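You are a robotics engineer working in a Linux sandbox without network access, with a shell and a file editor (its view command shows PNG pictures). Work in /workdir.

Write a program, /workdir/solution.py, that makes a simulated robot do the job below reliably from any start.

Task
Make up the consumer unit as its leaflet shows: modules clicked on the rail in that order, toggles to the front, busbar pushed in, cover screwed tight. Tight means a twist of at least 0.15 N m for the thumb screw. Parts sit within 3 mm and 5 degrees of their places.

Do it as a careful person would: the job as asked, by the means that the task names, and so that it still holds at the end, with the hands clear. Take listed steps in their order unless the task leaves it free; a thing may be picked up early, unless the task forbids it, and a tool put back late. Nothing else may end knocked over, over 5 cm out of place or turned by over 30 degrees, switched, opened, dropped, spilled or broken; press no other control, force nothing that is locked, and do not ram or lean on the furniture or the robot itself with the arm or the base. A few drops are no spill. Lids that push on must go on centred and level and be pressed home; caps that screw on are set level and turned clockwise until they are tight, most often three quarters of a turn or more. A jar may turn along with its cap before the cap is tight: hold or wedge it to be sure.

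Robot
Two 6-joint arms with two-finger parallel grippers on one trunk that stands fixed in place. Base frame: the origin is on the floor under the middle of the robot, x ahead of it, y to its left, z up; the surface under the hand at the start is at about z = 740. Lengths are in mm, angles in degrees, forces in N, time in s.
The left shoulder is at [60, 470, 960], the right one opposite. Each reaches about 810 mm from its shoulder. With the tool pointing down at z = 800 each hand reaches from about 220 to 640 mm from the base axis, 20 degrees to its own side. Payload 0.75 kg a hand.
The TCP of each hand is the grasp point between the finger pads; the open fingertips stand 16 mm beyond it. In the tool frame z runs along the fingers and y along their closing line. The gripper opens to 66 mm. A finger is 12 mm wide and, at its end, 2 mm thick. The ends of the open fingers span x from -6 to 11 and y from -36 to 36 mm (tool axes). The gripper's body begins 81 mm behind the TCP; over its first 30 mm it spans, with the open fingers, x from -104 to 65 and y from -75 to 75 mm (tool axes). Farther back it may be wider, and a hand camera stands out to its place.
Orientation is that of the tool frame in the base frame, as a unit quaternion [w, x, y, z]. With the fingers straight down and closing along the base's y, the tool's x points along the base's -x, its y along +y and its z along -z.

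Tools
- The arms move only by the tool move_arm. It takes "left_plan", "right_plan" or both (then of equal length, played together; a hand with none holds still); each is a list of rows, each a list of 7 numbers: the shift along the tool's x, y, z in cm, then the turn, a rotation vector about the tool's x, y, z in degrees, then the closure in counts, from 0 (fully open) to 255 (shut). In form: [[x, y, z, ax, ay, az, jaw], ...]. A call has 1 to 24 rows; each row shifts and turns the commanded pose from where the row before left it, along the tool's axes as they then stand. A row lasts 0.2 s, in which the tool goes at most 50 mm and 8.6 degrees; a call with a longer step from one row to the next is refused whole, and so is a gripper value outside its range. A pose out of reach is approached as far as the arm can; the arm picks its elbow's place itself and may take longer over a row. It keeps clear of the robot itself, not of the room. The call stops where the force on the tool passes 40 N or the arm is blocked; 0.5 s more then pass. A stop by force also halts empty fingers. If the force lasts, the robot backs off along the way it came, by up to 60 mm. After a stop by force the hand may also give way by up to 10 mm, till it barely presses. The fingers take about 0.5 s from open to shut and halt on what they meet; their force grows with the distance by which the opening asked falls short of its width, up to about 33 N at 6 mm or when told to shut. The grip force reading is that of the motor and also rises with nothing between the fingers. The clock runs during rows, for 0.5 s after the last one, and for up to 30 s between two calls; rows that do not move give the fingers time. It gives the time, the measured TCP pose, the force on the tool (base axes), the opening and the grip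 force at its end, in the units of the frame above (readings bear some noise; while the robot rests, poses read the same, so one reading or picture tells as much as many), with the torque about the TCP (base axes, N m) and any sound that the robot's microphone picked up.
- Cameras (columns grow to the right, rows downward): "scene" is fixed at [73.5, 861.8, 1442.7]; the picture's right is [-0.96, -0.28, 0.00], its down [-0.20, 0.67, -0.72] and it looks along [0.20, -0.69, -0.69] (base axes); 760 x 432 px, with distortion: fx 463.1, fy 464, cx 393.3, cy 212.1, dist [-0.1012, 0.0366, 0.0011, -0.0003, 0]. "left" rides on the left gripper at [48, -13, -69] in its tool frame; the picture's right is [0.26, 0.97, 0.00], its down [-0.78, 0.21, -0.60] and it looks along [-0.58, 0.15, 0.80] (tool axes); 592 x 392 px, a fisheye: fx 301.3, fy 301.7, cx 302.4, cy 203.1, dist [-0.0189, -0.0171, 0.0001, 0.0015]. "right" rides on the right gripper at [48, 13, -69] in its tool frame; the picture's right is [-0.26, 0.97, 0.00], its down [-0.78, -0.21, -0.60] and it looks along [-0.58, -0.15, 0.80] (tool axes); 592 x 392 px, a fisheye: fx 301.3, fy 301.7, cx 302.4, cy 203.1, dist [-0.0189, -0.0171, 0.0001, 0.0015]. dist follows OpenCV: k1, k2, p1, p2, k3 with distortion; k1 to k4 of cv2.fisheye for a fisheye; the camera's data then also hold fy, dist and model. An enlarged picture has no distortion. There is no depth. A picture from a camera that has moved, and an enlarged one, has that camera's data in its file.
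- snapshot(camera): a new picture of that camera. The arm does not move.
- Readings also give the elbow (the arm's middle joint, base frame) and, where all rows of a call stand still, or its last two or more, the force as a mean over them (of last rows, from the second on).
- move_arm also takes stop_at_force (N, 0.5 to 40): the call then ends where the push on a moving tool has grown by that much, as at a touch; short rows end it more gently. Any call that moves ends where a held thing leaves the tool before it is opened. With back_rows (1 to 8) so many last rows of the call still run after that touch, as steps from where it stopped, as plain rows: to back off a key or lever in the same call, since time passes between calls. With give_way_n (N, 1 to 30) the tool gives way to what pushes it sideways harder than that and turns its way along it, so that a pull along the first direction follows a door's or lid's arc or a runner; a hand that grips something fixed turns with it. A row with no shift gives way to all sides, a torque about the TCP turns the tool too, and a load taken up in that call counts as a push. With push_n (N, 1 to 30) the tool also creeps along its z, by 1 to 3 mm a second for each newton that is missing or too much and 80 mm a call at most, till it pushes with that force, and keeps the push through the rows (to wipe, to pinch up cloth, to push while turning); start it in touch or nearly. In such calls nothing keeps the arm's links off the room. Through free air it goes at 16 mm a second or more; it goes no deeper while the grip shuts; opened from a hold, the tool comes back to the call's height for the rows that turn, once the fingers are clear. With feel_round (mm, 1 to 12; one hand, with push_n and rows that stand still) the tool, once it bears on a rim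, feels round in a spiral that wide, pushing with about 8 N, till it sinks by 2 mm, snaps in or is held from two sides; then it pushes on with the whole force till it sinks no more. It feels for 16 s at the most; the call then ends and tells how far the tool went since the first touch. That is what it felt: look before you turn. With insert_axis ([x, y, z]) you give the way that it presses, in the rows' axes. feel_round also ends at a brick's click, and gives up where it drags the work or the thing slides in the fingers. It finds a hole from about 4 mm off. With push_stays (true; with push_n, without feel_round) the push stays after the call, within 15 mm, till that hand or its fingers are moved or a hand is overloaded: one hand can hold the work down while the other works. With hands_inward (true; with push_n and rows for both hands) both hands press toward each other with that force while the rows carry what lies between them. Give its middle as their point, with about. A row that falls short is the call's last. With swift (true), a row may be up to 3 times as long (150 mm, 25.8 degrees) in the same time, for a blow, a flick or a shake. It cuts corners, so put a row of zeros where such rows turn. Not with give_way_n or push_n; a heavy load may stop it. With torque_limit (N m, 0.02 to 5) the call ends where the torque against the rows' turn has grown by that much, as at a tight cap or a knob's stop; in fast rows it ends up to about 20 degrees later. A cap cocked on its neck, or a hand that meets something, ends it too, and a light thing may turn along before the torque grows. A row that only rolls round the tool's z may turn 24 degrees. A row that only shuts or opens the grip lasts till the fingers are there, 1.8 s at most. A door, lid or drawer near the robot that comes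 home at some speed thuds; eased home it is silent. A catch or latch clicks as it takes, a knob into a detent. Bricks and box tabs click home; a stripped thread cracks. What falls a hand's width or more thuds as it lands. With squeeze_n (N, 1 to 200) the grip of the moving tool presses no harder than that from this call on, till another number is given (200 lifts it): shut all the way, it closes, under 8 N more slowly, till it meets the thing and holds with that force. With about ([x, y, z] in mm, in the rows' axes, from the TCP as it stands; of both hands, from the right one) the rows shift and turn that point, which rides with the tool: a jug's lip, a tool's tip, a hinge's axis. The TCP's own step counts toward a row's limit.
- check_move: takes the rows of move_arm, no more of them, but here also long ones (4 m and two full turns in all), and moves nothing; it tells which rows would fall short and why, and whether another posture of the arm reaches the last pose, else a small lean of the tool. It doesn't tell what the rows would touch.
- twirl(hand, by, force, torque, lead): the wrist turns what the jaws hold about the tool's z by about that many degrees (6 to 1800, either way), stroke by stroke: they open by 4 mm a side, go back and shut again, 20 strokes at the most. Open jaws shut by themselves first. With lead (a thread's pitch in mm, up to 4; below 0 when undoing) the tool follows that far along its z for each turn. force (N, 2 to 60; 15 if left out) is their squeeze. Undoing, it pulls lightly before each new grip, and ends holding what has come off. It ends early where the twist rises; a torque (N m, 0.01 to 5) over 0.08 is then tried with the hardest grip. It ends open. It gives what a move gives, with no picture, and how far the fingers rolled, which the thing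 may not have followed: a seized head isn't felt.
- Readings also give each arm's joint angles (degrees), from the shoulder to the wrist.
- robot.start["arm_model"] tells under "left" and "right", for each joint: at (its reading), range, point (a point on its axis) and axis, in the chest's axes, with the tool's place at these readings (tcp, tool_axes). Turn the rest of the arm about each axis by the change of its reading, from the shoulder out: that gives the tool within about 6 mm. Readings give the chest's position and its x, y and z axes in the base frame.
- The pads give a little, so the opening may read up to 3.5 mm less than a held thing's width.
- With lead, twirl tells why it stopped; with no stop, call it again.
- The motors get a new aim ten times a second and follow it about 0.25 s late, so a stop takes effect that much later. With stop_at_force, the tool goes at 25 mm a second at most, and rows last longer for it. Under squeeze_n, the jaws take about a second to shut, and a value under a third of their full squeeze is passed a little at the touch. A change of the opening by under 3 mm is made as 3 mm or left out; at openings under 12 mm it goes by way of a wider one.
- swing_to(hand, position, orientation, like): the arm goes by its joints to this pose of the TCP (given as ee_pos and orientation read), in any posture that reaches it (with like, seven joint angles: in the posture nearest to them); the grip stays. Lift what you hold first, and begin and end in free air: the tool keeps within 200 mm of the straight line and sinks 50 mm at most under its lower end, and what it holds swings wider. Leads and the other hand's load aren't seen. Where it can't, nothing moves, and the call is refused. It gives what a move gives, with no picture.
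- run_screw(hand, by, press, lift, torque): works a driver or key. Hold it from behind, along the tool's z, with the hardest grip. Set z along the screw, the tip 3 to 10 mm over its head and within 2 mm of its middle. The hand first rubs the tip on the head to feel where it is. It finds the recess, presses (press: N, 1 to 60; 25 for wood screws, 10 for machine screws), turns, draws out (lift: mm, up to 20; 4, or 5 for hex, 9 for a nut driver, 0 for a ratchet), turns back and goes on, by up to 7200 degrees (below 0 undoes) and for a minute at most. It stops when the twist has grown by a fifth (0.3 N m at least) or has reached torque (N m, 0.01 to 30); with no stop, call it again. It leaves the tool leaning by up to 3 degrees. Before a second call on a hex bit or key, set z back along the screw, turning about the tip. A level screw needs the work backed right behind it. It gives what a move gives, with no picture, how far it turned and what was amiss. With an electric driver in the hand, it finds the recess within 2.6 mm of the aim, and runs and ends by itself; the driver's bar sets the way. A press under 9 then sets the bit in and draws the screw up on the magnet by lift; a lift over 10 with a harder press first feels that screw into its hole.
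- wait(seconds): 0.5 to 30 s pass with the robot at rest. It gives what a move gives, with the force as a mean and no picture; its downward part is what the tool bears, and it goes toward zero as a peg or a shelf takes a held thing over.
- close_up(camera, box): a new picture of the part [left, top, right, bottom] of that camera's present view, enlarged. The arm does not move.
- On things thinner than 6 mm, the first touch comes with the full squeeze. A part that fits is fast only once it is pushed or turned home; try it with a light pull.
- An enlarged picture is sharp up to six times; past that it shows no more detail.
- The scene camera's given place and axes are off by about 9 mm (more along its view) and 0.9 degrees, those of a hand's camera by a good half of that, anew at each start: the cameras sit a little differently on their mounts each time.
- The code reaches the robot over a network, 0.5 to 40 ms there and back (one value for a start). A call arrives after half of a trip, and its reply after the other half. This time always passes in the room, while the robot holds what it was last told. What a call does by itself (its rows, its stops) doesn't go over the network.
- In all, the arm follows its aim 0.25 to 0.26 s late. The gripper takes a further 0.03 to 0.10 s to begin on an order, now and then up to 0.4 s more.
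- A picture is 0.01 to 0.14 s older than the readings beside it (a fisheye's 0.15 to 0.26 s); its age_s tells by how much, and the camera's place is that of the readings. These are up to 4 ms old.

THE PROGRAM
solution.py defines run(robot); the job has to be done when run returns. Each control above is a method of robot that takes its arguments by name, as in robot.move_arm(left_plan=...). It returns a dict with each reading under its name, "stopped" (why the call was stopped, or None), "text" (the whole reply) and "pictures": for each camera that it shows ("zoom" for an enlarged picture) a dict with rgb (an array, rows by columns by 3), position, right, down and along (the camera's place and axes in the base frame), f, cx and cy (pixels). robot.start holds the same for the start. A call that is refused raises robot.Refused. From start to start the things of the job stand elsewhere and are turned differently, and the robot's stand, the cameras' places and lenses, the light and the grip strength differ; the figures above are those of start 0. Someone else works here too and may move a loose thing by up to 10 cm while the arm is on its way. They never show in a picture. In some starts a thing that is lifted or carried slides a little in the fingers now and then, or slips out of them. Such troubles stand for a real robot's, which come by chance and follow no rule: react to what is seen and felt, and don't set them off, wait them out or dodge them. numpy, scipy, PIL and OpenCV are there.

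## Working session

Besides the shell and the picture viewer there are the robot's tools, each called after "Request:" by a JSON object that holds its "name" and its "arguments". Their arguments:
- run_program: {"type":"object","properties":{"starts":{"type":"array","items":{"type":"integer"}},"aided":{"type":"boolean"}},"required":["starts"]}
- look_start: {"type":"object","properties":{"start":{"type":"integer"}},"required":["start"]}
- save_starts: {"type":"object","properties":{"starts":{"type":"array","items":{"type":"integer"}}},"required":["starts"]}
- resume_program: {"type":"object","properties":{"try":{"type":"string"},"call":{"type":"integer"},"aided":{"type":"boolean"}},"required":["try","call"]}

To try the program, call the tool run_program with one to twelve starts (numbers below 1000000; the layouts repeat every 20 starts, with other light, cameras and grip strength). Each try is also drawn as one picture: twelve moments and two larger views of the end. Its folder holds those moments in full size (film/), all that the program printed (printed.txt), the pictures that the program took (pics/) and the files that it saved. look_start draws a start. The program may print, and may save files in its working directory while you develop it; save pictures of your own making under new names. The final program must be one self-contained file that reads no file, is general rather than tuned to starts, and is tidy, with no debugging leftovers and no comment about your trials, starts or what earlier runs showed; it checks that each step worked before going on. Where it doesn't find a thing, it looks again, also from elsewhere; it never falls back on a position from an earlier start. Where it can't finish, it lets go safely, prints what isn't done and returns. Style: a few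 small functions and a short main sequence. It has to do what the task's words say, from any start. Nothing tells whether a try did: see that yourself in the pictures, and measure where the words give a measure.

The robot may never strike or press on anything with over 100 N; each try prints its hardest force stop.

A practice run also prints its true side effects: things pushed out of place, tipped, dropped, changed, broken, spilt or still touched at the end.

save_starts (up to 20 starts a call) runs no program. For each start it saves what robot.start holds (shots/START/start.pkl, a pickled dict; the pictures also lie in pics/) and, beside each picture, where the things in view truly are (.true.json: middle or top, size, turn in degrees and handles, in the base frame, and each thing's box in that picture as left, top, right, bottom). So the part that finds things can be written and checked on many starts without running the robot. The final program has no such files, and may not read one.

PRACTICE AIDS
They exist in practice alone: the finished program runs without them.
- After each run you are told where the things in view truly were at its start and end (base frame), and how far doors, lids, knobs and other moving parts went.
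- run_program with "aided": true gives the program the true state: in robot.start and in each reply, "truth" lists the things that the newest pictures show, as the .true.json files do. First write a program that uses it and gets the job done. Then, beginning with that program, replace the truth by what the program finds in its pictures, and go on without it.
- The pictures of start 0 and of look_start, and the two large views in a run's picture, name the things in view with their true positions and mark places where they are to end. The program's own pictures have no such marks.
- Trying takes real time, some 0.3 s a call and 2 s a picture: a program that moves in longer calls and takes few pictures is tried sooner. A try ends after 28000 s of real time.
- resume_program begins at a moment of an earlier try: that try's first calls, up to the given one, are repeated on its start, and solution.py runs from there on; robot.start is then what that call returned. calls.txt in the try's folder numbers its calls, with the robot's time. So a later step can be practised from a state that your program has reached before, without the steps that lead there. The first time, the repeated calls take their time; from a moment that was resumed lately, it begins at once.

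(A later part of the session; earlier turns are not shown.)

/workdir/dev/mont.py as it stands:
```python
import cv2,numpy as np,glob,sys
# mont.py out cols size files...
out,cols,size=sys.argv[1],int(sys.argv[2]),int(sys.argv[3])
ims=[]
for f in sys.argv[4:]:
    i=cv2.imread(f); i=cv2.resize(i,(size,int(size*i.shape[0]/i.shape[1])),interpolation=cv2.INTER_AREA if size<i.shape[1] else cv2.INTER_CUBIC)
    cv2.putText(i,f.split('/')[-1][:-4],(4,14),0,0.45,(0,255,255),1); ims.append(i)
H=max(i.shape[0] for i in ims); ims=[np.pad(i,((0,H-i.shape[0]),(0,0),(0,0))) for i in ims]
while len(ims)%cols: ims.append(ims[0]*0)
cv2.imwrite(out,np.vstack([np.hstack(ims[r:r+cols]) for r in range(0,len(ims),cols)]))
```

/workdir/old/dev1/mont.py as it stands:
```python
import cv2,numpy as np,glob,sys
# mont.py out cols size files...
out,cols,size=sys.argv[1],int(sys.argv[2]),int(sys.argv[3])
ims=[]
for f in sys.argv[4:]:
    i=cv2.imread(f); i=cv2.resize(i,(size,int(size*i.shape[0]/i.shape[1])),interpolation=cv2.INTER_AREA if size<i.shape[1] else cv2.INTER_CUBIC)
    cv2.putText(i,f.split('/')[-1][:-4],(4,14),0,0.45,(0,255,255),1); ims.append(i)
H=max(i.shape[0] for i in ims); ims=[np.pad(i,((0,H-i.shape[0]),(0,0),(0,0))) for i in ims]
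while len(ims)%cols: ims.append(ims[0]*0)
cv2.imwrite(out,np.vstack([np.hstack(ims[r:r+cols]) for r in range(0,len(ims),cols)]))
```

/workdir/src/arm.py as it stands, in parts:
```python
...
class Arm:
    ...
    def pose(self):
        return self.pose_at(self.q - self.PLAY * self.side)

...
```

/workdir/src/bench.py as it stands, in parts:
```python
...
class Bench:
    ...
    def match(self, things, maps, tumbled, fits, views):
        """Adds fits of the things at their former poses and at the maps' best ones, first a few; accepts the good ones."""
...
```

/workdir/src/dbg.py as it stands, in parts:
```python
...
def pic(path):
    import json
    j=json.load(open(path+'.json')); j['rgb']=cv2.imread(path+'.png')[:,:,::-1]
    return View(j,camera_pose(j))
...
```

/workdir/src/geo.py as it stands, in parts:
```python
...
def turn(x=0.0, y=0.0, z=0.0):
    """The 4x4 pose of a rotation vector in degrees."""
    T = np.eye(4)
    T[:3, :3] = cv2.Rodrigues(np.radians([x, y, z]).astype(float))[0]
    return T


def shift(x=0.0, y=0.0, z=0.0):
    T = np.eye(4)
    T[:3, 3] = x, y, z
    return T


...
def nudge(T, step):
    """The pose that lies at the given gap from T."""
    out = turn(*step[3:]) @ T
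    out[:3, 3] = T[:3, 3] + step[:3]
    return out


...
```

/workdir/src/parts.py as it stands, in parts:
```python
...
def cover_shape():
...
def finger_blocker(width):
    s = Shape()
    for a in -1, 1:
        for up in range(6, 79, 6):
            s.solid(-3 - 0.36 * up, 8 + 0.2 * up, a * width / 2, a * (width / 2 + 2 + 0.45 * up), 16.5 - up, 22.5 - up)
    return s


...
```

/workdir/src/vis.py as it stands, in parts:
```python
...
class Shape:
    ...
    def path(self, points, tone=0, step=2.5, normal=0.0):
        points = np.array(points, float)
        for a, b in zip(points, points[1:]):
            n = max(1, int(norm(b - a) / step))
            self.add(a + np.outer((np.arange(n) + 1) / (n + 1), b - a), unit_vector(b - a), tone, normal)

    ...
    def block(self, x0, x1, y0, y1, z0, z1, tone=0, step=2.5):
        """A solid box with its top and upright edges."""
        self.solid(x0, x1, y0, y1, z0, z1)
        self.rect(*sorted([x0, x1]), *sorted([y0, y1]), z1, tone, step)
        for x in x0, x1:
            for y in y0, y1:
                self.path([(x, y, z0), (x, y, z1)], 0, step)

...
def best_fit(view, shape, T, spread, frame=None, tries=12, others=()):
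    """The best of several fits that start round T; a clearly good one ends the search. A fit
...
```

View /workdir/tmp/m.png

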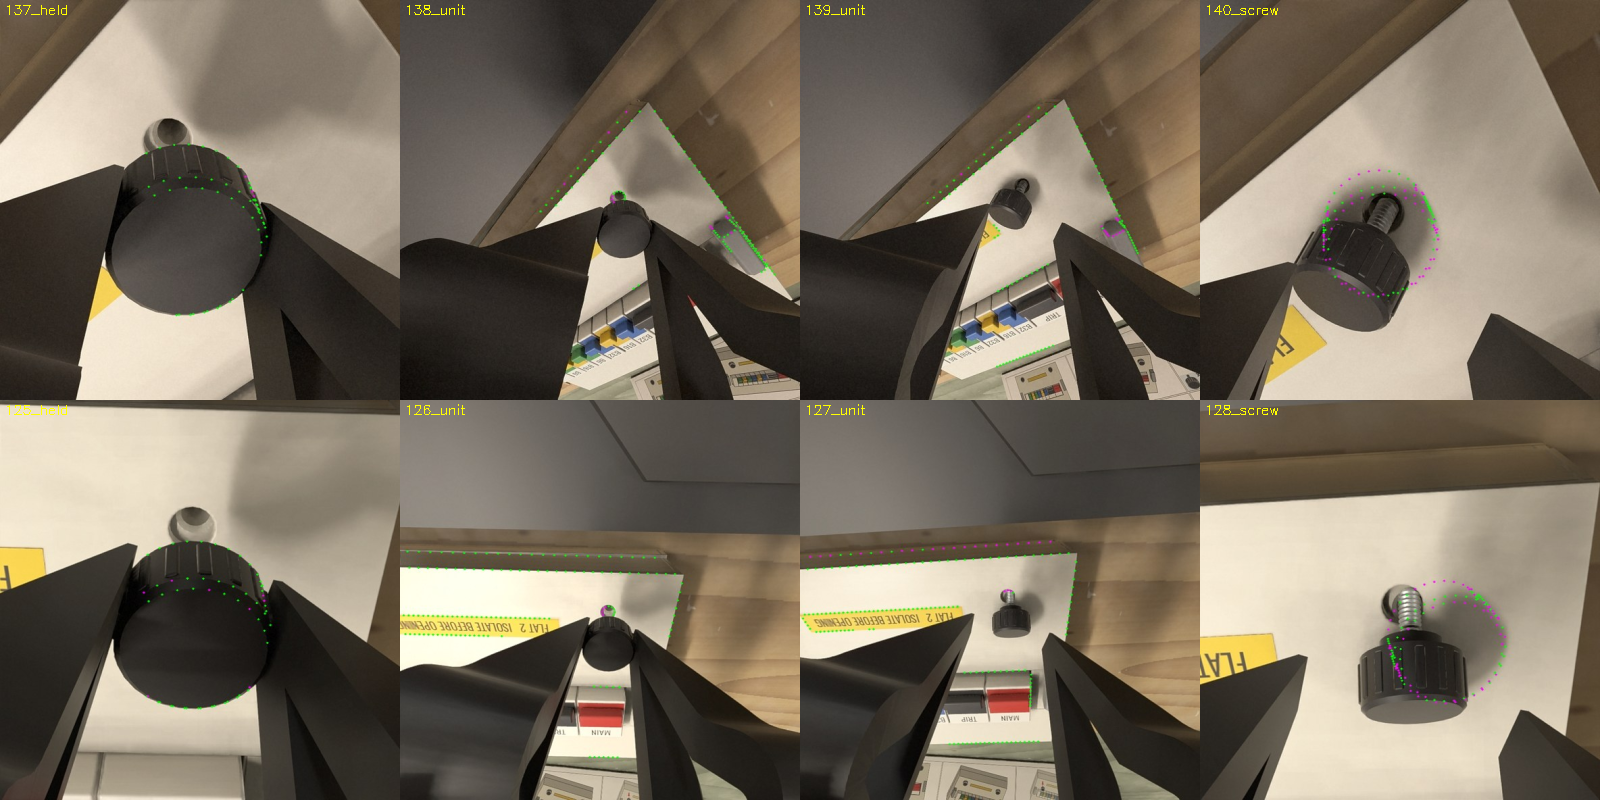

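```bash
cd /workdir/runs; for s in 20 24 25 28 36 39 47 49 53; do echo "=== $s"; awk '/STEP 12 /,/STEP 14 /' 038_start$s/dev.log | grep -E "STEP|TAKE|bear|sunk|knob|TROUBLE|found screw|refind screw|put down" | sed 's/popsnap//g; s/snap//g' | cut -c1-130 | head -60; done
```

```text
=== 20
STEP 12 start the right screw
TAKE screw left [447.71  85.65 748.81  -0.    -0.   -54.43] tool z [ 0. -0. -1.] (22.6, 36, 0.0, np.True_) t 1054.6
  refind screw 0.78 [-0.13 -0.55  1.81  0.18 -0.16  0.49] 124
 bear 2 [0 9 2] [ 1.69 10.13  7.86 -0.08 -0.27 -0.13] [-7.0, 13.2, 12.7]  1078.2
 bear 2 [0.   0.   0.86] [ 2.1  -0.8   5.32 -0.06 -0.54 -0.25] [1.1, -1.9, 17.1]  1083.7
 bear 2 [-2.34  0.89  0.86] [ 1.88 -0.75  4.23 -0.22 -0.76 -0.15] [2.9, -10.8, 17.3]  1085.7
 bear 2 [-0.89 -2.34  0.86] [ 1.58 -0.39  4.21  0.08 -0.62 -0.03] [1.0, -0.5, 14.0]  1087.4
 bear 2 [ 2.34 -0.89  0.86] [ 1.13 -0.66  4.23  0.06 -0.49 -0.03] [-3.9, 14.3, 7.9]  1088.8
 bear 2 [0.89 2.34 0.86] [ 1.51 -0.72  4.56 -0.12 -0.31 -0.41] [-9.2, 15.0, 8.9]  1090.5
 sunk 3.3
 bear 2 [0.   0.   0.86] [ 0.14 -0.18  5.55 -0.15 -0.06  0.26] [0.0, 0.1, 13.9]  1099.7
 bear 2 [-1.55  1.96  0.86] [ 0.36 -0.47  5.42 -0.22 -0.14 -0.22] [-0.7, -5.0, 15.6]  1101.4
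 bear 2 [-1.96 -1.55  0.86] [ 0.2  -0.6   4.33 -0.12 -0.33  0.05] [4.8, -8.2, 17.4]  1103.1
 bear 2 [ 1.55 -1.96  0.86] [ 0.73 -0.84  4.46 -0.11 -0.37  0.05] [-3.8, 11.4, 10.8]  1104.9
 bear 2 [1.96 1.55 0.86] [ 1.57 -0.56  4.65 -0.09 -0.46 -0.05] [-7.6, 14.3, 9.5]  1106.6
 sunk 3.2
 bear 2 [0 9 2] [ 3.58 10.69  9.53  0.34 -0.64 -0.02] [-0.3, 1.8, 18.0]  1113.3
 bear 2 [ 0.   -1.3   2.53] [ 0.79  1.02  6.86  0.19 -0.43  0.22] [1.6, -0.9, 15.0]  1121.6
 bear 2 [-0.8  -3.67  2.53] [ 1.01  1.14  6.73  0.22 -0.51  0.22] [5.7, -7.2, 14.4]  1123.6
 bear 2 [ 2.37 -2.1   2.53] [ 1.67  1.44  6.28  0.19 -0.45  0.39] [-3.9, 12.5, 7.0]  1125.3
 bear 2 [0.8  1.07 2.53] [ 1.94  1.59  6.28  0.2  -0.45  0.17] [-5.1, 11.5, 7.6]  1126.6
 bear 2 [-2.37 -0.5   2.53] [ 1.72  0.97  5.65  0.11 -0.53 -0.09] [7.0, -15.4, -0.2]  1128.4
 sunk 3.9
 bear 2 [0.   1.3  2.53] [ 1.53  2.54  6.49  0.08 -0.14  0.23] [2.8, -1.4, 12.7]  1137.2
 bear 2 [-1.94 -0.28  2.53] [ 0.83  1.68  5.76  0.19 -0.37 -0.  ] [5.0, -10.6, -2.4]  1138.9
 bear 2 [ 1.58 -0.64  2.53] [ 2.29  2.    5.98  0.22 -0.44 -0.03] [-5.6, 15.5, 4.3]  1140.6
 bear 2 [1.94 2.88 2.53] [ 2.64  2.28  5.8   0.14 -0.13 -0.09] [-9.3, 18.2, 10.7]  1142.0
 bear 2 [-1.58  3.24  2.53] [ 2.81  2.19  5.55  0.02 -0.47  0.02] [4.6, -10.3, -1.0]  1143.7
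 sunk 4.0
 bear 2 [0 9 2] [ 2.34 10.07  9.26  0.37 -0.67 -0.02] [0.6, -3.1, 18.4]  1150.3
 bear 2 [1.3  0.   2.26] [ 1.27  0.34  6.22  0.08 -0.07  0.07] [-2.0, 4.4, 12.0]  1158.9
 bear 2 [ 1.55 -2.49  2.26] [ 1.2   0.31  6.    0.06 -0.05  0.16] [3.5, -2.1, 12.3]  1160.6
 bear 2 [3.79 0.25 2.26] [2.29 0.81 5.34 0.04 0.   0.13] [-5.4, 16.7, 9.3]  1162.4
 bear 2 [1.05 2.49 2.26] [ 2.87  1.05  4.89  0.17 -0.3  -0.01] [3.2, -10.3, 16.2]  1163.7
 bear 2 [-1.19 -0.25  2.26] [ 1.87  0.85  5.08  0.23 -0.62  0.08] [5.4, -13.2, -0.8]  1165.4
 sunk 4.2
 bear 2 [-1.3   0.    2.26] [-2.02 -0.39  3.42  0.03  0.25  0.02] [2.3, 1.2, 9.6]  1174.4
 sunk 5.8
  refind screw 0.76 [-1.61  2.05  3.65 -0.69  0.59  0.07] 135
 knob [ 82.99 -73.66  58.65  -0.58  -0.7    0.07]
STEP 13 start the left screw
TAKE screw left [464.73  20.92 758.31 -31.13  90.24 146.53] tool z [ 0.22 -0.14 -0.97] (13.5, 26, 9, False) t 1213.0
  refind screw 0.83 [-1.05 -1.26 -0.24  0.26 -0.79 -1.15] 136
 put down [-87.3   99.67  12.2  -45.89 -77.42 -31.31] 13.398704361068802
 bear 3 [0 0 0] [-0.15 -0.71  1.12  0.01 -0.02  0.07] [-2.1, 0.3, 14.5]  1240.5
TAKE screw left [ 435.2   247.39  758.31  -55.51   73.16 -164.8 ] tool z [-0.36 -0.61 -0.71] (22.6, 36, 3.0, np.True_) t 1244.7
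  refind screw 0.84 [-6.23  3.55  0.69 -0.14  0.01 -0.73] 138
TROUBLE the unit part is not where it was 1270.4
 put down [327.33  19.7   12.2   77.65 -45.51  59.25] 0.26100095076362373
 bear 3 [0 0 0] [ 1.19  1.5   2.36  0.19 -0.38 -0.1 ] [-3.5, 8.7, 8.4]  1283.6
found screw 0.8 0.84 [ 331.03 -158.54  748.81    0.      0.    149.97]
TAKE screw left [ 331.03 -158.54  748.81    0.      0.    134.97] tool z [ 0.35 -0.35 -0.87] (22.6, 36, 2.0, np.True_) t 1312.9
  refind screw 0.57 [-3.51  0.55 -1.39 -5.05  4.54 -0.42] 144
TROUBLE the left arm was stopped: stopped in row 3 (left hand): the held thing left the tool; the commanded pose is now the measur
found screw 0.72 0.77 [ 353.56 -165.96  758.2   -45.42  -81.73  119.49]
TAKE screw right [ 353.56 -165.96  758.2   -45.42  -81.73  -60.51] tool z [ 0.5   0.02 -0.87] (22.6, 36, 4.0, np.True_) t 1374.7
  refind screw 0.78 [-0.33  0.17  2.87  0.01 -0.01  0.8 ] 145
 put down [240.    21.67  12.2   90.     0.02  90.03] 13.646790742836476
 bear 3 [0 0 0] [ 0.34 -1.36  2.3   0.15 -0.31 -0.01] [-7.8, -14.3, 13.1]  1403.3
TAKE screw left [351.24 -78.7  758.31  93.02 -50.65 123.53] tool z [ 0.71 -0.01 -0.71] (22.6, 36, 3.0, np.True_) t 1407.5
=== 24
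STEP 12 start the right screw
TAKE screw left [456.93  59.14 750.08   0.    -0.   -44.17] tool z [ 0.  0. -1.] (22.6, 36, 0.0, np.True_) t 964.4
  refind screw 0.87 [-0.58  1.07  1.82  0.3   0.13  0.98] 125
 bear 2 [0 9 2] [ 1.47  9.19  7.31 -0.16 -0.4   0.15] [0.5, -0.2, 18.0]  989.7
 bear 2 [0.   0.   0.31] [-0.87 -0.67  1.72 -0.02  0.23 -0.21] [0.1, -2.9, 16.6]  995.4
 sunk 5.6
  refind screw 0.83 [-1.47  1.53  4.14 -0.22  0.2   1.02] 132
 knob [ 83.42 -73.42  59.14  -0.21  -0.21   1.02]
STEP 13 start the left screw
TAKE screw left [453.99 111.74 750.08   0.     0.   -39.69] tool z [-0.  0. -1.] (22.6, 36, 0.0, np.True_) t 1038.8
  refind screw 0.88 [-0.88  1.24  0.64 -0.35  0.39  2.46] 133
 bear 2 [0 9 2] [ 4.49 11.48  7.46  0.56 -0.96  0.17] [-4.1, 2.5, 22.3]  1063.2
 bear 2 [0.   0.   0.46] [ 2.36  1.46  3.22  0.19 -0.54  0.02] [0.8, -2.0, 11.2]  1071.8
 bear 2 [-2.13 -1.31  0.46] [ 2.68  1.53  2.76  0.45 -0.51 -0.37] [7.8, -9.1, 8.5]  1073.5
 bear 2 [ 1.31 -2.13  0.46] [ 3.01  0.57  2.27  0.51 -0.52 -0.64] [2.2, 1.0, 6.9]  1075.2
 bear 2 [2.13 1.31 0.46] [ 2.92  0.75  1.04  0.27 -0.22 -0.59] [-5.7, 4.4, 2.3]  1076.6
 sunk 6.4
  refind screw 0.45 [-0.65 -1.65 -1.89 -0.11  0.49  0.17] 140
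TROUBLE the screw part is not where it was 1081.7
found screw 0.72 0.74 [ 302.78  269.08  824.53 -110.17    6.61   -0.32]
TROUBLE no way to grip the screw part was found 1111.5
found screw 0.72 0.74 [ 303.67  267.83  823.39 -111.04    5.26 -179.07]
TROUBLE no way to grip the screw part was found 1160.5
TROUBLE no way to grip the screw part was found 1171.6
found screw 0.72 0.73 [ 305.5   267.68  822.45 -112.81   13.39   -3.  ]
TROUBLE no way to grip the screw part was found 1200.6
TROUBLE no way to grip the screw part was found 1215.2
found screw 0 0.66 [548.66 365.24 760.87  27.98 111.55  61.35]
TROUBLE no way to grip the screw part was found 1244.4
=== 25
STEP 12 start the right screw
TAKE screw left [494.13  41.86 750.45   0.    -0.   134.6 ] tool z [ 0.18 -0.18 -0.97] (22.6, 36, 1.0, np.True_) t 1008.5
  refind screw 0.86 [-0.09  0.53  2.28 -0.11 -0.05  2.66] 122
 bear 2 [0 9 2] [ 2.9  11.17  6.35  0.32 -0.61  0.23] [-4.7, 8.9, 10.3]  1031.8
 bear 2 [ 0.    0.   -0.65] [-1.98 -0.08  1.32 -0.04 -0.05  0.17] [0.6, 1.0, 12.4]  1037.5
 bear 2 [ 2.5   0.1  -0.65] [-2.51  0.33  0.82  0.14  0.14  0.53] [-8.3, 19.1, 8.2]  1039.2
 sunk 5.5
  refind screw 0.84 [-0.33  1.81  3.48  0.06 -0.06  0.4 ] 129
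 knob [ 83.18 -72.3   58.48   0.06   0.06   0.4 ]
STEP 13 start the left screw
TAKE screw left [492.88  95.28 750.45   0.    -0.   -46.43] tool z [ 0.  0. -1.] (22.6, 36, 0.0, np.True_) t 1073.3
  refind screw 0.85 [ 0.26 -0.3   1.53  0.37  0.    5.49] 130
 bear 2 [0 9 2] [ 0.36 10.3   7.17  0.25 -0.07  0.07] [-10.4, 10.9, 17.2]  1098.9
 bear 2 [0.   0.   0.17] [-1.74 -1.1   1.85 -0.26  0.24  0.28] [-1.6, 1.9, 17.3]  1106.3
 sunk 5.3
  refind screw 0.81 [-0.96  1.13  3.25 -0.81  0.03  0.28] 137
 knob [-86.13 -72.96  58.25  -0.03  -0.81   0.28]
STEP 14 tighten the left screw
=== 28
STEP 12 start the right screw
TAKE screw left [494.4  169.65 751.06  -0.     0.   151.79] tool z [-0. -0. -1.] (22.6, 36, 0.0, np.True_) t 873.8
  refind screw 0.88 [-1.53  0.47  2.46  0.06  0.33 -3.76] 112
 bear 2 [0 9 2] [-0.03  8.46  6.35 -0.09 -0.11 -0.06] [-10.3, 9.3, 14.9]  895.7
 bear 2 [ 0.    0.   -0.65] [ 1.34  0.56  1.26  0.07 -0.17  0.13] [-2.0, 3.5, 14.3]  903.2
 bear 2 [-2.31 -0.96 -0.65] [ 1.28  0.27  0.68  0.08 -0.25  0.09] [8.6, -11.6, -0.1]  905.0
 sunk 5.7
  refind screw 0.88 [ 0.04 -0.07  2.72 -0.17 -0.25  0.44] 119
 knob [ 85.06 -72.    57.72   0.24  -0.17   0.44]
STEP 13 start the left screw
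TAKE screw left [494.31 222.83 751.06   0.     0.   149.45] tool z [-0.  0. -1.] (22.6, 36, 0.0, np.True_) t 936.0
  refind screw 0.85 [-1.08  0.29  2.01  0.14  0.15 -1.36] 120
 bear 2 [0 9 2] [-0.34  9.25  5.81  0.19  0.04 -0.  ] [-5.9, 3.3, 20.7]  958.9
 bear 2 [ 0.    0.   -1.19] [ 0.14  0.72  0.45  0.15 -0.02  0.3 ] [0.2, 0.9, 15.4]  967.4
 sunk 5.4
  refind screw 0.81 [-0.2   0.06  3.71 -0.09  0.23  0.86] 127
 knob [-85.05 -72.21  58.71  -0.23  -0.09   0.86]
STEP 14 tighten the left screw
=== 36
STEP 12 start the right screw
TAKE screw left [439.71  -4.35 748.72   0.     0.   131.3 ] tool z [ 0.17 -0.19 -0.97] (22.6, 36, 1.0, np.True_) t 1077.0
  refind screw 0.89 [-1.59  2.67 -0.33  0.18  0.01 -1.04] 130
 bear 2 [0 9 2] [ 0.57 11.09  5.47  0.2  -0.07  0.04] [-5.6, 13.1, 8.2]  1099.9
 bear 2 [ 0.    0.   -1.53] [ 1.19  0.89  1.82  0.07 -0.16  0.06] [0.3, -0.5, 11.5]  1107.2
 bear 2 [-2.   -1.5  -1.53] [-0.62  0.77  0.18  0.09  0.01  0.24] [5.7, -14.0, -1.3]  1109.0
 sunk 5.3
  refind screw 0.77 [0.6  2.02 3.69 0.   0.28 0.5 ] 137
 knob [ 83.   -71.36  58.69  -0.28   0.01   0.51]
STEP 13 start the left screw
TAKE screw left [438.39  49.5  748.72   0.     0.   130.2 ] tool z [-0.  0. -1.] (22.6, 36, 0.0, np.True_) t 1153.0
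  refind screw 0.81 [ 0.29 -0.81  1.83  0.26 -0.09 -2.3 ] 138
 bear 2 [0 9 2] [ 3.93 11.07  5.85  0.39 -0.82 -0.03] [-0.9, -2.2, 18.6]  1180.7
 bear 2 [ 0.    0.   -1.15] [ 2.61  0.79  4.77  0.63 -0.6  -0.08] [2.3, -1.3, 17.4]  1186.4
 bear 2 [-2.39 -0.72 -1.15] [ 3.28  1.4   3.76  0.89 -0.96  0.15] [2.5, -5.2, 13.6]  1188.3
 bear 2 [ 0.72 -2.39 -1.15] [ 3.29  1.09  3.76  1.05 -0.84  0.06] [5.9, -4.3, 14.1]  1190.3
 bear 2 [ 2.39  0.72 -1.15] [ 2.85  0.49  2.49  0.34 -0.59  0.1 ] [-4.8, 4.1, 9.6]  1192.0
 bear 2 [-0.72  2.39 -1.15] [ 1.46  1.15  0.98  0.16 -0.55  0.09] [1.3, -7.1, 6.6]  1193.8
 sunk 4.9
  refind screw 0.42 [ 5.45 -5.23 -2.46  4.84  4.43  0.54] 145
TROUBLE the screw part is not where it was 1198.5
found screw 0.8 0.82 [ 213.    205.56  819.09   17.13   96.33 -145.45]
TAKE screw left [ 213.    205.56  819.09   17.13   96.33 -145.45] tool z [-0.29  0.41 -0.87] (22.6, 36, 4.0, np.False_) t 1229.9
  refind screw 0.74 [ 1.47  0.51  4.04 -1.04  1.99 -1.3 ] 146
 put down [-232.67   44.3    12.2   -77.8   -45.24  -59.64] 13.53087250999506
 bear 3 [0 0 0] [-0.25 -2.82 -0.3  -0.35  0.1   0.03] [-12.8, 2.3, 10.8]  1277.8
 bear 3 [ 0  0 -3] [-0.32 -2.97 -0.68 -0.34 -0.07 -0.12] [-14.3, 1.8, 15.9]  1279.1
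TAKE screw left [ 355.9   354.17  758.22 -110.12  -41.87   10.34] tool z [-0.6  -0.37 -0.71] (22.6, 36, 3.0, np.True_) t 1283.5
  refind screw 0.82 [ 1.58  0.82 -0.07 -0.07  0.21  1.11] 148
 bear 2 [0 9 2] [ 0.17  7.27  7.58 -0.63 -0.03  0.07] [-8.6, 9.6, 16.0]  1316.0
 bear 2 [0.   0.   0.58] [ 0.11 -0.53  5.02  0.48 -0.12  0.32] [2.0, -2.3, 9.5]  1320.8
 bear 2 [-0.52  2.45  0.58] [ 0.14 -0.47  4.71  0.25 -0.26  0.47] [-10.0, 8.6, 8.2]  1322.5
 bear 2 [-2.45 -0.52  0.58] [-0.42 -0.97  4.23 -0.03 -0.46  0.58] [6.7, -7.4, 12.7]  1324.2
 bear 2 [ 0.52 -2.45  0.58] [-0.4  -1.41  4.07  0.06 -0.29  0.69] [7.8, -4.3, 11.9]  1326.0
 bear 2 [2.45 0.52 0.58] [-0.45 -1.9   4.38 -0.14 -0.02  0.39] [-9.4, 12.3, 8.0]  1327.7
 sunk 3.2
 bear 2 [0.   0.   0.58] [ 0.89  0.42  1.79 -0.03 -0.14 -0.28] [2.7, -2.7, 8.3]  1333.8
 sunk 5.8
  refind screw 0.79 [ 1.35 -2.04  4.62  0.44  0.7  -0.72] 155
 knob [-82.9  -70.71  59.61  -0.69   0.46  -0.72]
STEP 14 tighten the left screw
=== 39
STEP 12 start the right screw
TAKE screw left [434.96 206.89 751.02  -0.     0.   149.39] tool z [-0. -0. -1.] (22.6, 36, 0.0, np.True_) t 723.7
  refind screw 0.86 [-0.31  1.14  2.59 -0.02  0.29  1.71] 113
 bear 2 [0 9 2] [ 2.06 11.24  7.74  0.39 -0.44 -0.25] [-2.5, 0.5, 23.2]  745.1
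 bear 2 [0.   0.   0.74] [-0.38 -0.47  2.19 -0.3   0.04  0.26] [-0.6, -0.8, 15.3]  753.3
 sunk 5.6
  refind screw 0.84 [-1.14  1.11  3.74  0.12 -0.38  0.19] 120
 knob [ 83.87 -73.14  58.74   0.38   0.12   0.19]
STEP 13 start the left screw
TAKE screw left [434.5  260.24 751.02  -0.    -0.   -30.22] tool z [ 0. -0. -1.] (22.6, 36, 0.0, np.True_) t 783.9
  refind screw 0.86 [-0.9   0.9   2.23  0.44  0.13  0.79] 121
 bear 2 [0 9 2] [ 0.44 13.49  7.08  0.84 -0.28 -0.06] [-5.0, 5.5, 29.8]  806.5
 bear 2 [0.   0.   0.08] [ 0.79  2.28  5.12  0.51 -0.32 -0.31] [-3.0, 0.9, 26.5]  812.2
 bear 2 [-0.82 -2.36  0.08] [ 1.24  3.32  4.79  0.84 -0.41 -0.14] [7.0, -0.1, 21.2]  814.1
 bear 2 [ 2.36 -0.82  0.08] [ 1.79  0.31  2.34  0.19 -0.11 -0.82] [0.7, 3.7, 18.9]  816.1
 bear 2 [0.82 2.36 0.08] [ 1.01 -0.06  1.66 -0.03 -0.03 -0.47] [-12.0, 0.1, 15.9]  817.4
 sunk 5.4
  refind screw 0.43 [ 5.4   5.67 -0.81 -7.66 -4.2  -0.44] 128
TROUBLE the screw part is not where it was 822.1
found screw 0 0.70 [384.92 -59.85 759.86 -87.95  -3.95  94.88]
TAKE screw right [384.92 -59.85 759.86 -87.95  -3.95 -85.12] tool z [-0.    0.03 -1.  ] (13.5, 26, 9, False) t 850.2
  refind screw 0.55 [-5.06  2.24  0.38 -2.59 -0.76 -0.18] 129
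TROUBLE the screw part is not where it was 881.6
found screw 0 0.70 [ 382.2   -59.97  760.52  -88.9    16.48 -111.  ]
TAKE screw left [ 382.2   -59.97  760.52  -75.73   58.11 -180.  ] tool z [ 0.26  0.   -0.97] (13.5, 26, 9, False) t 909.0
  refind screw 0.54 [-1.38  2.1   4.53  4.08  0.06  0.96] 130
TROUBLE the screw part is not where it was 941.8
found screw 0 0.67 [375.33 -59.52 757.69 -80.66  -6.07  97.5 ]
TAKE screw right [375.33 -59.52 757.69 -80.66  -6.07 -82.5 ] tool z [-0.02  0.16 -0.99] (13.5, 26, 9, False) t 974.9
  refind screw 0.61 [ 4.62 -3.79  8.84  0.13  0.44 -0.81] 131
TROUBLE the fingers missed the screw part 1021.6
found screw 0.72 0.72 [375.89 -58.2  760.37 -74.59  58.67  14.03]
TAKE screw left [375.89 -58.2  760.37 -74.8   58.27 179.56] tool z [ 0.28 -0.   -0.96] (13.5, 26, 9, False) t 1104.3
  refind screw 0.56 [ 2.13  5.95 -2.06 -3.33 -0.    2.06] 132
TROUBLE the fingers missed the screw part 1144.6
TROUBLE no way to grip the screw part was found 1149.6
found screw 0 0.71 [373.11 -59.09 760.52 -90.03   0.56 -87.41]
TAKE screw right [373.11 -59.09 760.52 -90.03   0.56 -87.41] tool z [-0.  0. -1.] (13.5, 26, 9, False) t 1179.7
  refind screw 0.47 [ 7.19  6.51 -0.56 -0.89  0.    3.52] 133
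TROUBLE the screw part is not where it was 1212.4
=== 47
STEP 12 start the right screw
TAKE screw left [507.81  93.76 751.52   0.     0.   136.46] tool z [ 0.19 -0.18 -0.97] (22.6, 36, 1.0, np.True_) t 1178.3
  refind screw 0.88 [-0.05  0.4   1.85  0.04 -0.2   0.19] 126
 bear 2 [0 9 2] [ 2.06 10.12  5.89  0.05 -0.57 -0.35] [-5.5, 12.0, 11.4]  1201.5
 bear 2 [ 0.    0.   -1.11] [-1.1   0.47  1.18 -0.02  0.51 -0.02] [-0.5, 4.5, 15.6]  1207.2
 bear 2 [ 2.3  -0.97 -1.11] [-1.17  0.51  1.07 -0.04  0.52  0.11] [-2.4, 9.2, 13.9]  1209.0
 bear 2 [ 0.97  2.3  -1.11] [-1.4  -0.25  0.23 -0.27  0.59 -0.48] [-11.6, 17.6, 13.1]  1210.3
 sunk 5.7
  refind screw 0.83 [ 0.96  0.53  3.33 -0.05 -0.1   1.04] 133
 knob [ 84.51 -71.03  58.33   0.09  -0.06   1.04]
STEP 13 start the left screw
TAKE screw left [508.86  41.64 751.52   0.     0.   136.37] tool z [ 0.19 -0.18 -0.97] (22.6, 36, 1.0, np.True_) t 1240.7
  refind screw 0.88 [ 0.16 -0.62  2.21 -0.01 -0.18  0.62] 134
 bear 2 [0 9 2] [ 3.33 12.72  7.02  0.75 -0.66 -0.4 ] [-2.8, 2.2, 17.4]  1268.7
 bear 2 [0.   0.   0.02] [ 0.95  0.63  3.42  0.31 -0.27 -0.09] [3.0, -1.5, 11.7]  1274.5
 bear 2 [-2.08 -1.39  0.02] [ 0.92  0.81  3.27  0.41 -0.31 -0.1 ] [6.5, -6.9, 12.4]  1276.2
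 bear 2 [ 1.39 -2.08  0.02] [ 0.72  0.57  3.09  0.38 -0.22  0.03] [3.0, 1.1, 12.5]  1277.9
 bear 2 [2.08 1.39 0.02] [ 1.3   0.93  2.22  0.42 -0.02 -0.06] [-7.9, 6.4, 9.6]  1279.2
 bear 2 [-1.39  2.08  0.02] [ 1.22  1.2   1.79  0.16 -0.18 -0.18] [0.6, -5.8, 12.2]  1280.6
 sunk 5.2
  refind screw 0.36 [ 4.14 -3.64  1.65  5.27  8.43 -0.48] 141
TROUBLE the screw part is not where it was 1286.1
found screw 0.72 0.80 [ 285.75  246.34  829.37    6.95   97.67 -120.24]
TAKE screw left [ 285.75  246.34  829.37  -11.75  100.55 -113.77] tool z [-0.3   0.53 -0.8 ] (22.6, 36, 4.0, np.True_) t 1315.6
  refind screw 0.79 [-0.14 -2.07 -4.36 -1.56 -2.39  0.74] 142
 bear 2 [0 9 2] [ 2.16  8.96  7.24  0.04 -0.89 -0.37] [-13.0, 5.0, 22.5]  1386.8
 bear 2 [0.   0.   0.24] [-0.32 -0.68  1.84 -0.29  0.19  0.47] [-6.7, 2.6, 12.1]  1391.5
 sunk 5.4
  refind screw 0.83 [ 1.07 -0.06  3.5  -0.25  0.29  0.36] 149
 knob [-84.9  -70.96  58.51  -0.3   -0.24   0.36]
STEP 14 tighten the left screw
=== 49
STEP 12 start the right screw
TAKE screw left [533.36 125.11 750.37   0.     0.   146.93] tool z [ 0.22 -0.14 -0.97] (22.6, 36, 1.0, np.True_) t 1011.2
  refind screw 0.89 [-1.32  0.23  1.21  0.13 -0.1  -1.45] 118
 bear 2 [0 9 2] [ 2.04 11.63  7.07  0.38 -0.4   0.15] [1.4, -3.1, 18.2]  1035.3
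 bear 2 [0.   0.   0.07] [-0.63 -0.19  1.03 -0.15  0.23  0.09] [-1.2, -0.1, 15.4]  1043.6
 sunk 6.0
  refind screw 0.84 [-0.46  0.85  3.82  0.24 -0.05 -0.63] 125
 knob [ 84.17 -72.52  58.82   0.04   0.25  -0.63]
STEP 13 start the left screw
TAKE screw left [535.44 179.2  750.37   0.     0.   151.09] tool z [-0.  0. -1.] (22.6, 36, 0.0, np.True_) t 1082.5
  refind screw 0.85 [ 0.77 -1.69  2.07 -0.08  0.22 -0.67] 126
 bear 2 [0 9 2] [ 0.01 12.6   6.11  0.68 -0.28 -0.14] [-3.4, 1.7, 19.9]  1106.4
TROUBLE the left arm was stopped: stopped in row 8 (left hand): the force on the tool passed its limit at 40 N (the readings are f
 bear 2 [0 9 2] [-0.23  9.83  6.37  0.21 -0.14 -0.16] [-6.5, 4.2, 20.4]  1124.8
 bear 2 [ 0.    0.   -0.63] [-0.68 -2.23  1.49 -0.07  0.17  0.08] [-0.3, 2.3, 17.8]  1130.3
 bear 2 [ 0.73  2.39 -0.63] [-0.75 -3.22  0.73 -0.69  0.2  -0.01] [-21.6, 7.6, 17.1]  1132.0
 sunk 5.6
  refind screw 0.74 [-2.14  0.4   4.27 -0.36  0.05 -0.5 ] 137
 knob [-85.25 -74.16  59.27  -0.03  -0.37  -0.5 ]
STEP 14 tighten the left screw
=== 53
STEP 12 start the right screw
TAKE screw left [450.96 140.9  751.19  -0.     0.   -43.49] tool z [-0. -0. -1.] (22.6, 36, 0.0, np.True_) t 926.4
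  refind screw 0.85 [-1.59  0.22  1.79 -0.03  0.18 -2.83] 115
 bear 2 [0 9 2] [-0.43  9.46  5.94 -0.17 -0.12  0.26] [-4.5, 5.9, 19.4]  949.9
 bear 2 [ 0.    0.   -1.06] [ 2.01  2.26  0.8   0.02 -0.07 -0.07] [2.4, -1.7, 14.6]  958.3
 bear 2 [-1.66 -1.87 -1.06] [ 1.73  1.94 -0.01  0.17 -0.22 -0.11] [9.5, -12.6, -1.7]  960.0
 sunk 6.0
  refind screw 0.82 [ 1.5  -2.01  3.52  0.21  0.1  -0.24] 122
 knob [ 86.96 -70.46  58.53  -0.11   0.21  -0.24]
STEP 13 start the left screw
TAKE screw left [451.52 194.79 751.19   0.     0.   -31.98] tool z [-0.  0. -1.] (22.6, 36, 0.0, np.True_) t 1003.7
  refind screw 0.85 [-0.73 -0.61  2.3   0.27  0.11 -0.98] 123
 bear 2 [0 9 2] [-0.88  8.11  5.06 -0.17 -0.1  -0.12] [-8.9, 5.1, 21.5]  1027.3
 bear 2 [ 0.    0.   -1.94] [ 0.43  0.29  1.97  0.45 -0.08  0.18] [-2.4, 1.3, 26.0]  1033.1
 bear 2 [-2.08 -1.39 -1.94] [ 0.73  0.83  1.75  0.64 -0.18  0.28] [3.3, -4.9, 25.8]  1034.8
 bear 2 [ 1.39 -2.08 -1.94] [ 1.98  1.53 -0.29  0.95 -0.01  0.38] [8.7, 1.9, 4.3]  1036.6
 sunk 5.3
  refind screw 0.76 [ 0.74 -1.43  3.22  0.66 -0.01 -0.24] 130
 knob [-83.59 -71.25  58.22  -0.01   0.66  -0.24]
STEP 14 tighten the left screw
```

```bash
cd /workdir/runs; ls 038_start24/pics | tail -5; ls 038_start24/pics | wc -l; cat 038_start24/pics/$(ls 038_start24/pics | grep json | tail -1); for s in 20 24 25 28 36 39 47 49 53; do awk '/STEP 12 /,/STEP 14 /' 038_start$s/dev.log | grep -B2 -E "^ off" | grep "held screw" | awk -v s=$s '{printf "038_start%s/ov/%03d_held.jpg\n", s, $NF}' | head -4; done > /workdir/tmp/l.txt; python3 ../dev/mont.py /workdir/tmp/m.png 8 240 $(cat /workdir/tmp/l.txt | head -32)
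```

```text
737_zoom.png
739_zoom.json
739_zoom.png
741_zoom.json
741_zoom.png
312
{"position": [316.5, 131.2, 1142.5], "right": [0.948, 0.268, 0.1716], "down": [0.1431, -0.8405, 0.5224], "along": [0.2843, -0.4707, -0.8352], "f": 364.3, "cx": 301.7, "cy": 433.7, "age_s": 0.184}
```

View /workdir/tmp/m.png

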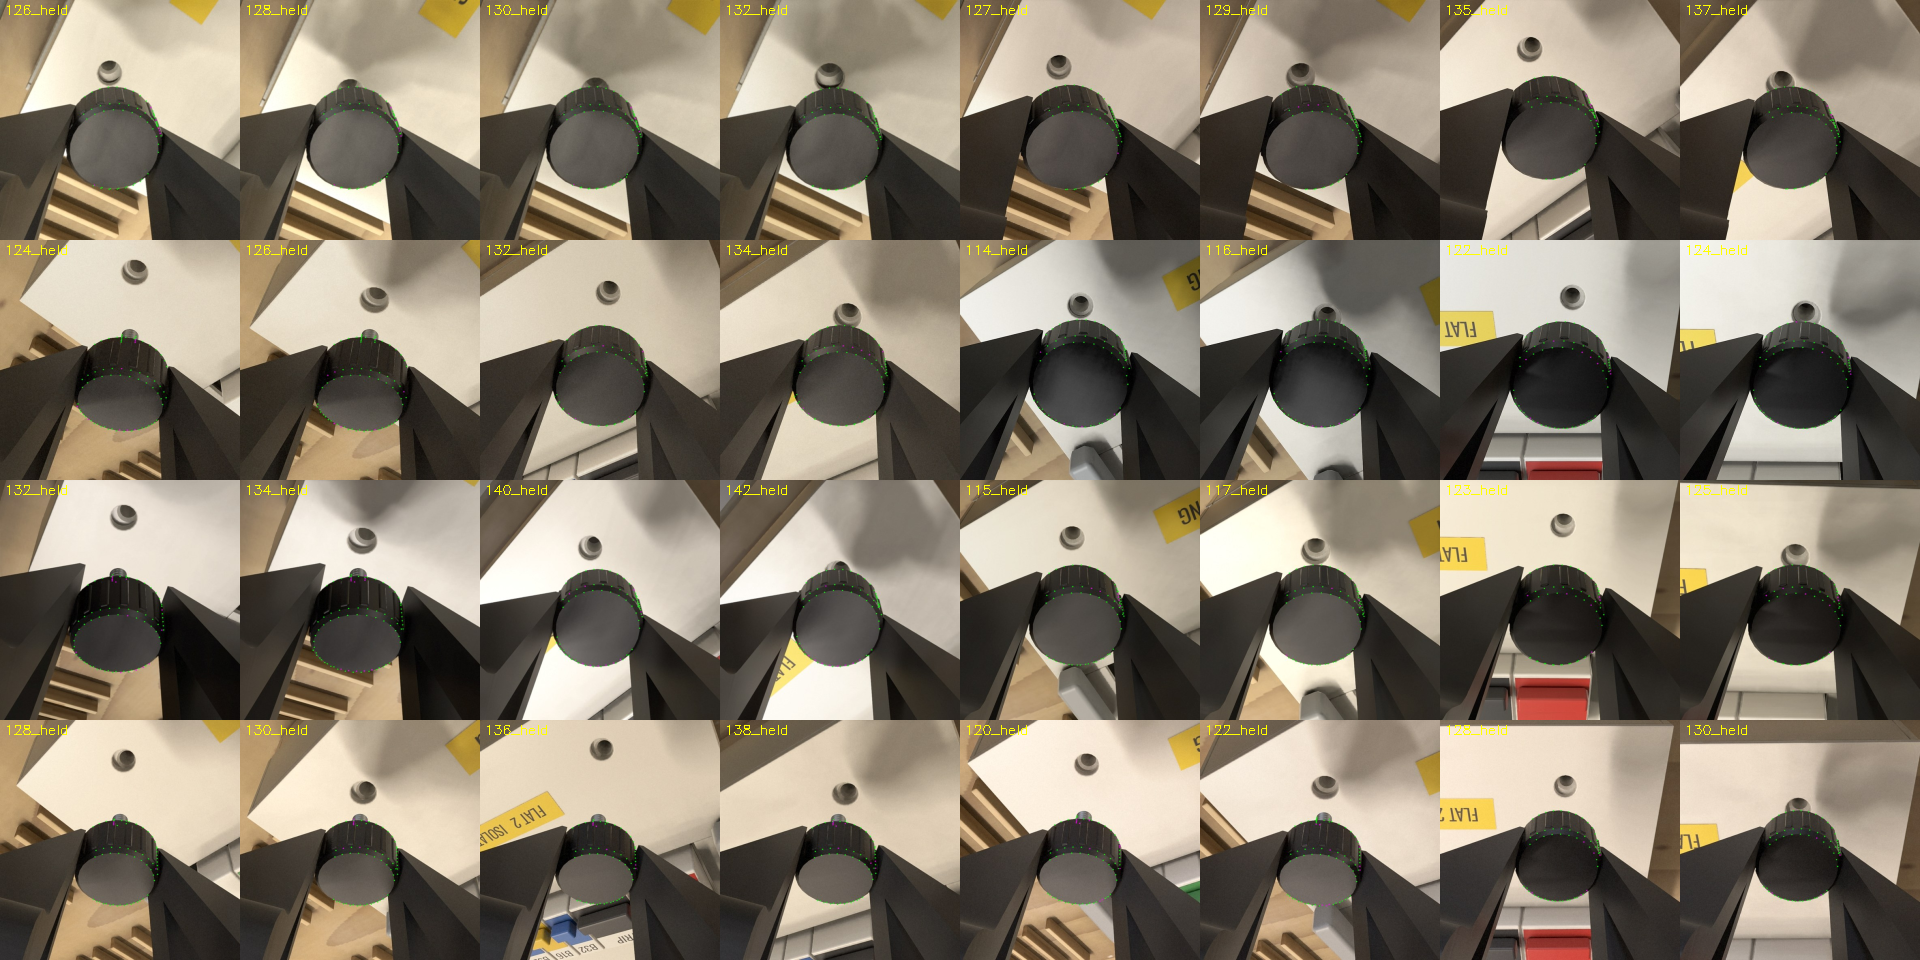

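```bash
mkdir -p /workdir/tmp/a; cat > /workdir/tmp/h1.py <<'E'
import sys,json,re,pickle; sys.path.insert(0,'/workdir/src')
from job import *
import dbg
out=[]
for s in (20,24,25,28,36,39,47,49,53):
    d=f'/workdir/runs/038_start{s}/'
    L=open(d+'dev.log').read().split('\n'); tr=[json.loads(l) for l in open(d+'truth.log')]
    step=0
    for i,l in enumerate(L):
        m=re.match(r'STEP (\d+)',l)
        if m: step=int(m[1])
        if step in(12,13) and l.startswith(' off') and 'held screw' in L[i-2] and float(l.split('[')[1].split()[2])>35:
            n=int(L[i-2].split()[-1]); calls=[t for t in tr if t[1]==n-1]
            cw,cn=calls[-2][0],calls[-1][0]
            cov=[t for t in calls[-2][2] if 'cover' in t['name']][0]
            knob=next((x for x in L[i:i+60] if x.startswith(' knob') or x.startswith('TROUBLE')),'')
            W,N=dbg.pic(d+f'pics/{cw:03d}_zoom'),dbg.pic(d+f'pics/{cn:03d}_zoom')
            for v in W,N: v.blockers=[(finger_blocker(21.4),v.pose@inv(shift(48,-13,-69)@np.block([[Rotation.from_matrix(np.array([[.26,.97,0],[-.78,.21,-.6],[-.58,.15,.8]]).T).as_matrix(),np.zeros((3,1))],[np.zeros((1,3)),1]])))]
            T=shift(*cov['centre'][:2],cov['foot_top_z'][0])@turn(z=cov['yaw'])
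            best=max((best_fit(W,cover_shape(),nudge(T,r),(8,8,8,3,3,3),tries=40) for r in np.random.default_rng(0).normal(size=(4,6))*[6,6,6,1,1,1]*[[0],[1],[1],[1]]),key=lambda r:r[1])
            print(s,step,n,cw,cn,round(best[1],2),gap(T,best[0]),knob,flush=True)
            out.append((s,step,N,best[0]@shift(z=-WALL_TOP),knob))
pickle.dump(out,open('/workdir/tmp/holes.pkl','wb'))
E
cd /workdir/tmp/a; python3 ../h1.py
```

```text
Traceback (most recent call last):
  File "/workdir/tmp/a/../h1.py", line 17, in <module>
    W,N=dbg.pic(d+f'pics/{cw:03d}_zoom'),dbg.pic(d+f'pics/{cn:03d}_zoom')
        ~~~~~~~^^^^^^^^^^^^^^^^^^^^^^^^^
  File "/workdir/src/dbg.py", line 54, in pic
    j=json.load(open(path+'.json')); j['rgb']=cv2.imread(path+'.png')[:,:,::-1]
                ~~~~^^^^^^^^^^^^^^
FileNotFoundError: [Errno 2] No such file or directory: '/workdir/runs/038_start20/pics/556_zoom.json'
```

```bash
cd /workdir/runs; ls 038_start20/pics | grep png | tr '\n' ' ' | cut -c1-1500; echo; tail -3 038_start20/calls.txt; grep -n "^55[0-9] \|^ *55[0-9]" 038_start20/calls.txt | head; du -sh /workdir/runs; df -h /workdir | tail -1
```

```text
000_left.png 000_right.png 000_scene.png 003_zoom.png 006_zoom.png 008_zoom.png 011_zoom.png 013_zoom.png 016_zoom.png 018_zoom.png 021_zoom.png 023_zoom.png 026_zoom.png 028_zoom.png 030_zoom.png 034_zoom.png 036_zoom.png 039_zoom.png 041_zoom.png 044_zoom.png 046_zoom.png 049_zoom.png 051_zoom.png 054_zoom.png 056_zoom.png 058_zoom.png 061_zoom.png 064_zoom.png 073_zoom.png 085_zoom.png 094_zoom.png 097_zoom.png 099_zoom.png 102_zoom.png 113_zoom.png 121_zoom.png 132_zoom.png 140_zoom.png 142_zoom.png 145_zoom.png 148_zoom.png 158_zoom.png 168_zoom.png 181_zoom.png 187_zoom.png 189_zoom.png 192_zoom.png 195_zoom.png 205_zoom.png 211_zoom.png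 224_zoom.png 230_zoom.png 232_zoom.png 234_zoom.png 238_zoom.png 248_zoom.png 256_zoom.png 267_zoom.png 275_zoom.png 278_zoom.png 280_zoom.png 283_zoom.png 296_zoom.png 302_zoom.png 314_zoom.png 327_zoom.png 329_zoom.png 331_zoom.png 333_zoom.png 336_zoom.png 338_zoom.png 341_zoom.png 343_zoom.png 347_zoom.png 353_zoom.png 355_zoom.png 357_zoom.png 360_zoom.png 371_zoom.png 379_zoom.png 381_zoom.png 383_zoom.png 386_zoom.png 397_zoom.png 403_zoom.png 413_zoom.png 421_zoom.png 423_zoom.png 425_zoom.png 429_zoom.png 441_zoom.png 447_zoom.png 459_zoom.png 468_zoom.png 470_zoom.png 472_zoom.png 476_zoom.png 486_zoom.png 496_zoom.png 503_zoom.png 505_zoom.png 507_zoom.png 509_zoom.png 514_zoom.png 520_zoom.png 525_zoom.png 532_zoom.png 538_zoom.png 540_zoom.png 542_zoom.png 545_zoom.png 547_zoom.png 549_zoom.png 551_zoom.png 553_zoom.png 558

837 1550.8 s move_arm
838 1556.2 s move_arm
839 1559.7 s move_arm
550:550 1063.2 s move_arm
551:551 1064.1 s move_arm
552:552 1065.5 s move_arm
553:553 1067.6 s move_arm
554:554 1067.6 s close_up
555:555 1071.3 s move_arm
556:556 1071.3 s close_up
557:557 1071.4 s close_up
558:558 1073.5 s move_arm
559:559 1073.5 s close_up
7.6G	/workdir/runs
/dev/vda        252G  9.3G   72G  12% /
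```

```bash
cd /workdir/runs; ls 038_start20/pics | grep png | tr '\n' ' ' | cut -c1400-2400; echo; sed -n 535,575p 038_start20/calls.txt | tr '\n' ';'; for n in 549 551 553 558; do cat 038_start20/pics/${n}_zoom.json; echo; done
```

```text
om.png 540_zoom.png 542_zoom.png 545_zoom.png 547_zoom.png 549_zoom.png 551_zoom.png 553_zoom.png 558_zoom.png 564_zoom.png 567_zoom.png 573_zoom.png 575_zoom.png 577_zoom.png 579_zoom.png 585_zoom.png 590_zoom.png 598_zoom.png 600_zoom.png 606_zoom.png 608_zoom.png 609_zoom.png 611_zoom.png 612_zoom.png 636_zoom.png 637_zoom.png 664_zoom.png 665_zoom.png 690_zoom.png 691_zoom.png 715_zoom.png 724_zoom.png 733_zoom.png 739_zoom.png 742_zoom.png 743_zoom.png 745_zoom.png 746_zoom.png 757_zoom.png 759_zoom.png 761_zoom.png 763_zoom.png 766_zoom.png 768_zoom.png 770_zoom.png 772_zoom.png 776_zoom.png 789_zoom.png 791_zoom.png 793_zoom.png 795_zoom.png 798_zoom.png 800_zoom.png 802_zoom.png 804_zoom.png 806_zoom.png 812_zoom.png 822_zoom.png 828_zoom.png 830_zoom.png 831_zoom.png 833_zoom.png 834_zoom.png 848_zoom.png 850_zoom.png 852_zoom.png 854_zoom.png 857_zoom.png 859_zoom.png 861_zoom.png 863_zoom.png 868_zoom.png 877_zoom.png 879_zoom.png 880_zoom.png 882_zoom.png 883_zoom.png 

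535 1039.3 s move_arm;536 1041.5 s move_arm;537 1043.2 s move_arm;538 1043.2 s close_up;539 1047.2 s move_arm;540 1048.1 s move_arm;541 1049.0 s move_arm;542 1050.8 s move_arm;543 1051.7 s move_arm;544 1053.2 s move_arm;545 1054.6 s move_arm;546 1054.6 s close_up;547 1059.1 s move_arm;548 1059.2 s close_up;549 1061.5 s move_arm;550 1063.2 s move_arm;551 1064.1 s move_arm;552 1065.5 s move_arm;553 1067.6 s move_arm;554 1067.6 s close_up;555 1071.3 s move_arm;556 1071.3 s close_up;557 1071.4 s close_up;558 1073.5 s move_arm;559 1073.5 s close_up;560 1073.6 s close_up;561 1076.2 s move_arm;562 1078.2 s move_arm;563 1079.5 s move_arm;564 1080.5 s move_arm;565 1081.4 s move_arm;566 1083.7 s move_arm;567 1085.7 s move_arm;568 1087.4 s move_arm;569 1088.8 s move_arm;570 1090.5 s move_arm;571 1092.2 s move_arm;572 1093.2 s move_arm;573 1094.1 s move_arm;574 1095.0 s move_arm;575 1096.0 s move_arm;{"position": [383.4, -170.4, 1131.8], "right": [0.0586, 0.9777, 0.2017], "down": [0.9333, -0.1254, 0.3364], "along": [0.3542, 0.1686, -0.9199], "f": 364.3, "cx": 301.7, "cy": 433.7, "age_s": 0.236}
{"position": [328.8, -122.1, 1120.8], "right": [0.1572, 0.9575, 0.2416], "down": [0.9623, -0.2035, 0.1801], "along": [0.2216, 0.2041, -0.9535], "f": 364.3, "cx": 301.7, "cy": 433.7, "age_s": 0.254}
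{"position": [399.5, -38.5, 1122.0], "right": [0.798, 0.5746, 0.1818], "down": [0.5585, -0.8184, 0.1349], "along": [0.2263, -0.0062, -0.9741], "f": 364.3, "cx": 301.7, "cy": 433.7, "age_s": 0.229}
{"position": [250.2, 165.9, 908.4], "right": [0.2963, -0.9522, 0.0742], "down": [-0.8957, -0.2502, 0.3675], "along": [-0.3314, -0.1754, -0.927], "f": 309.0, "cx": 301.6, "cy": 371.1, "age_s": 0.248}
```

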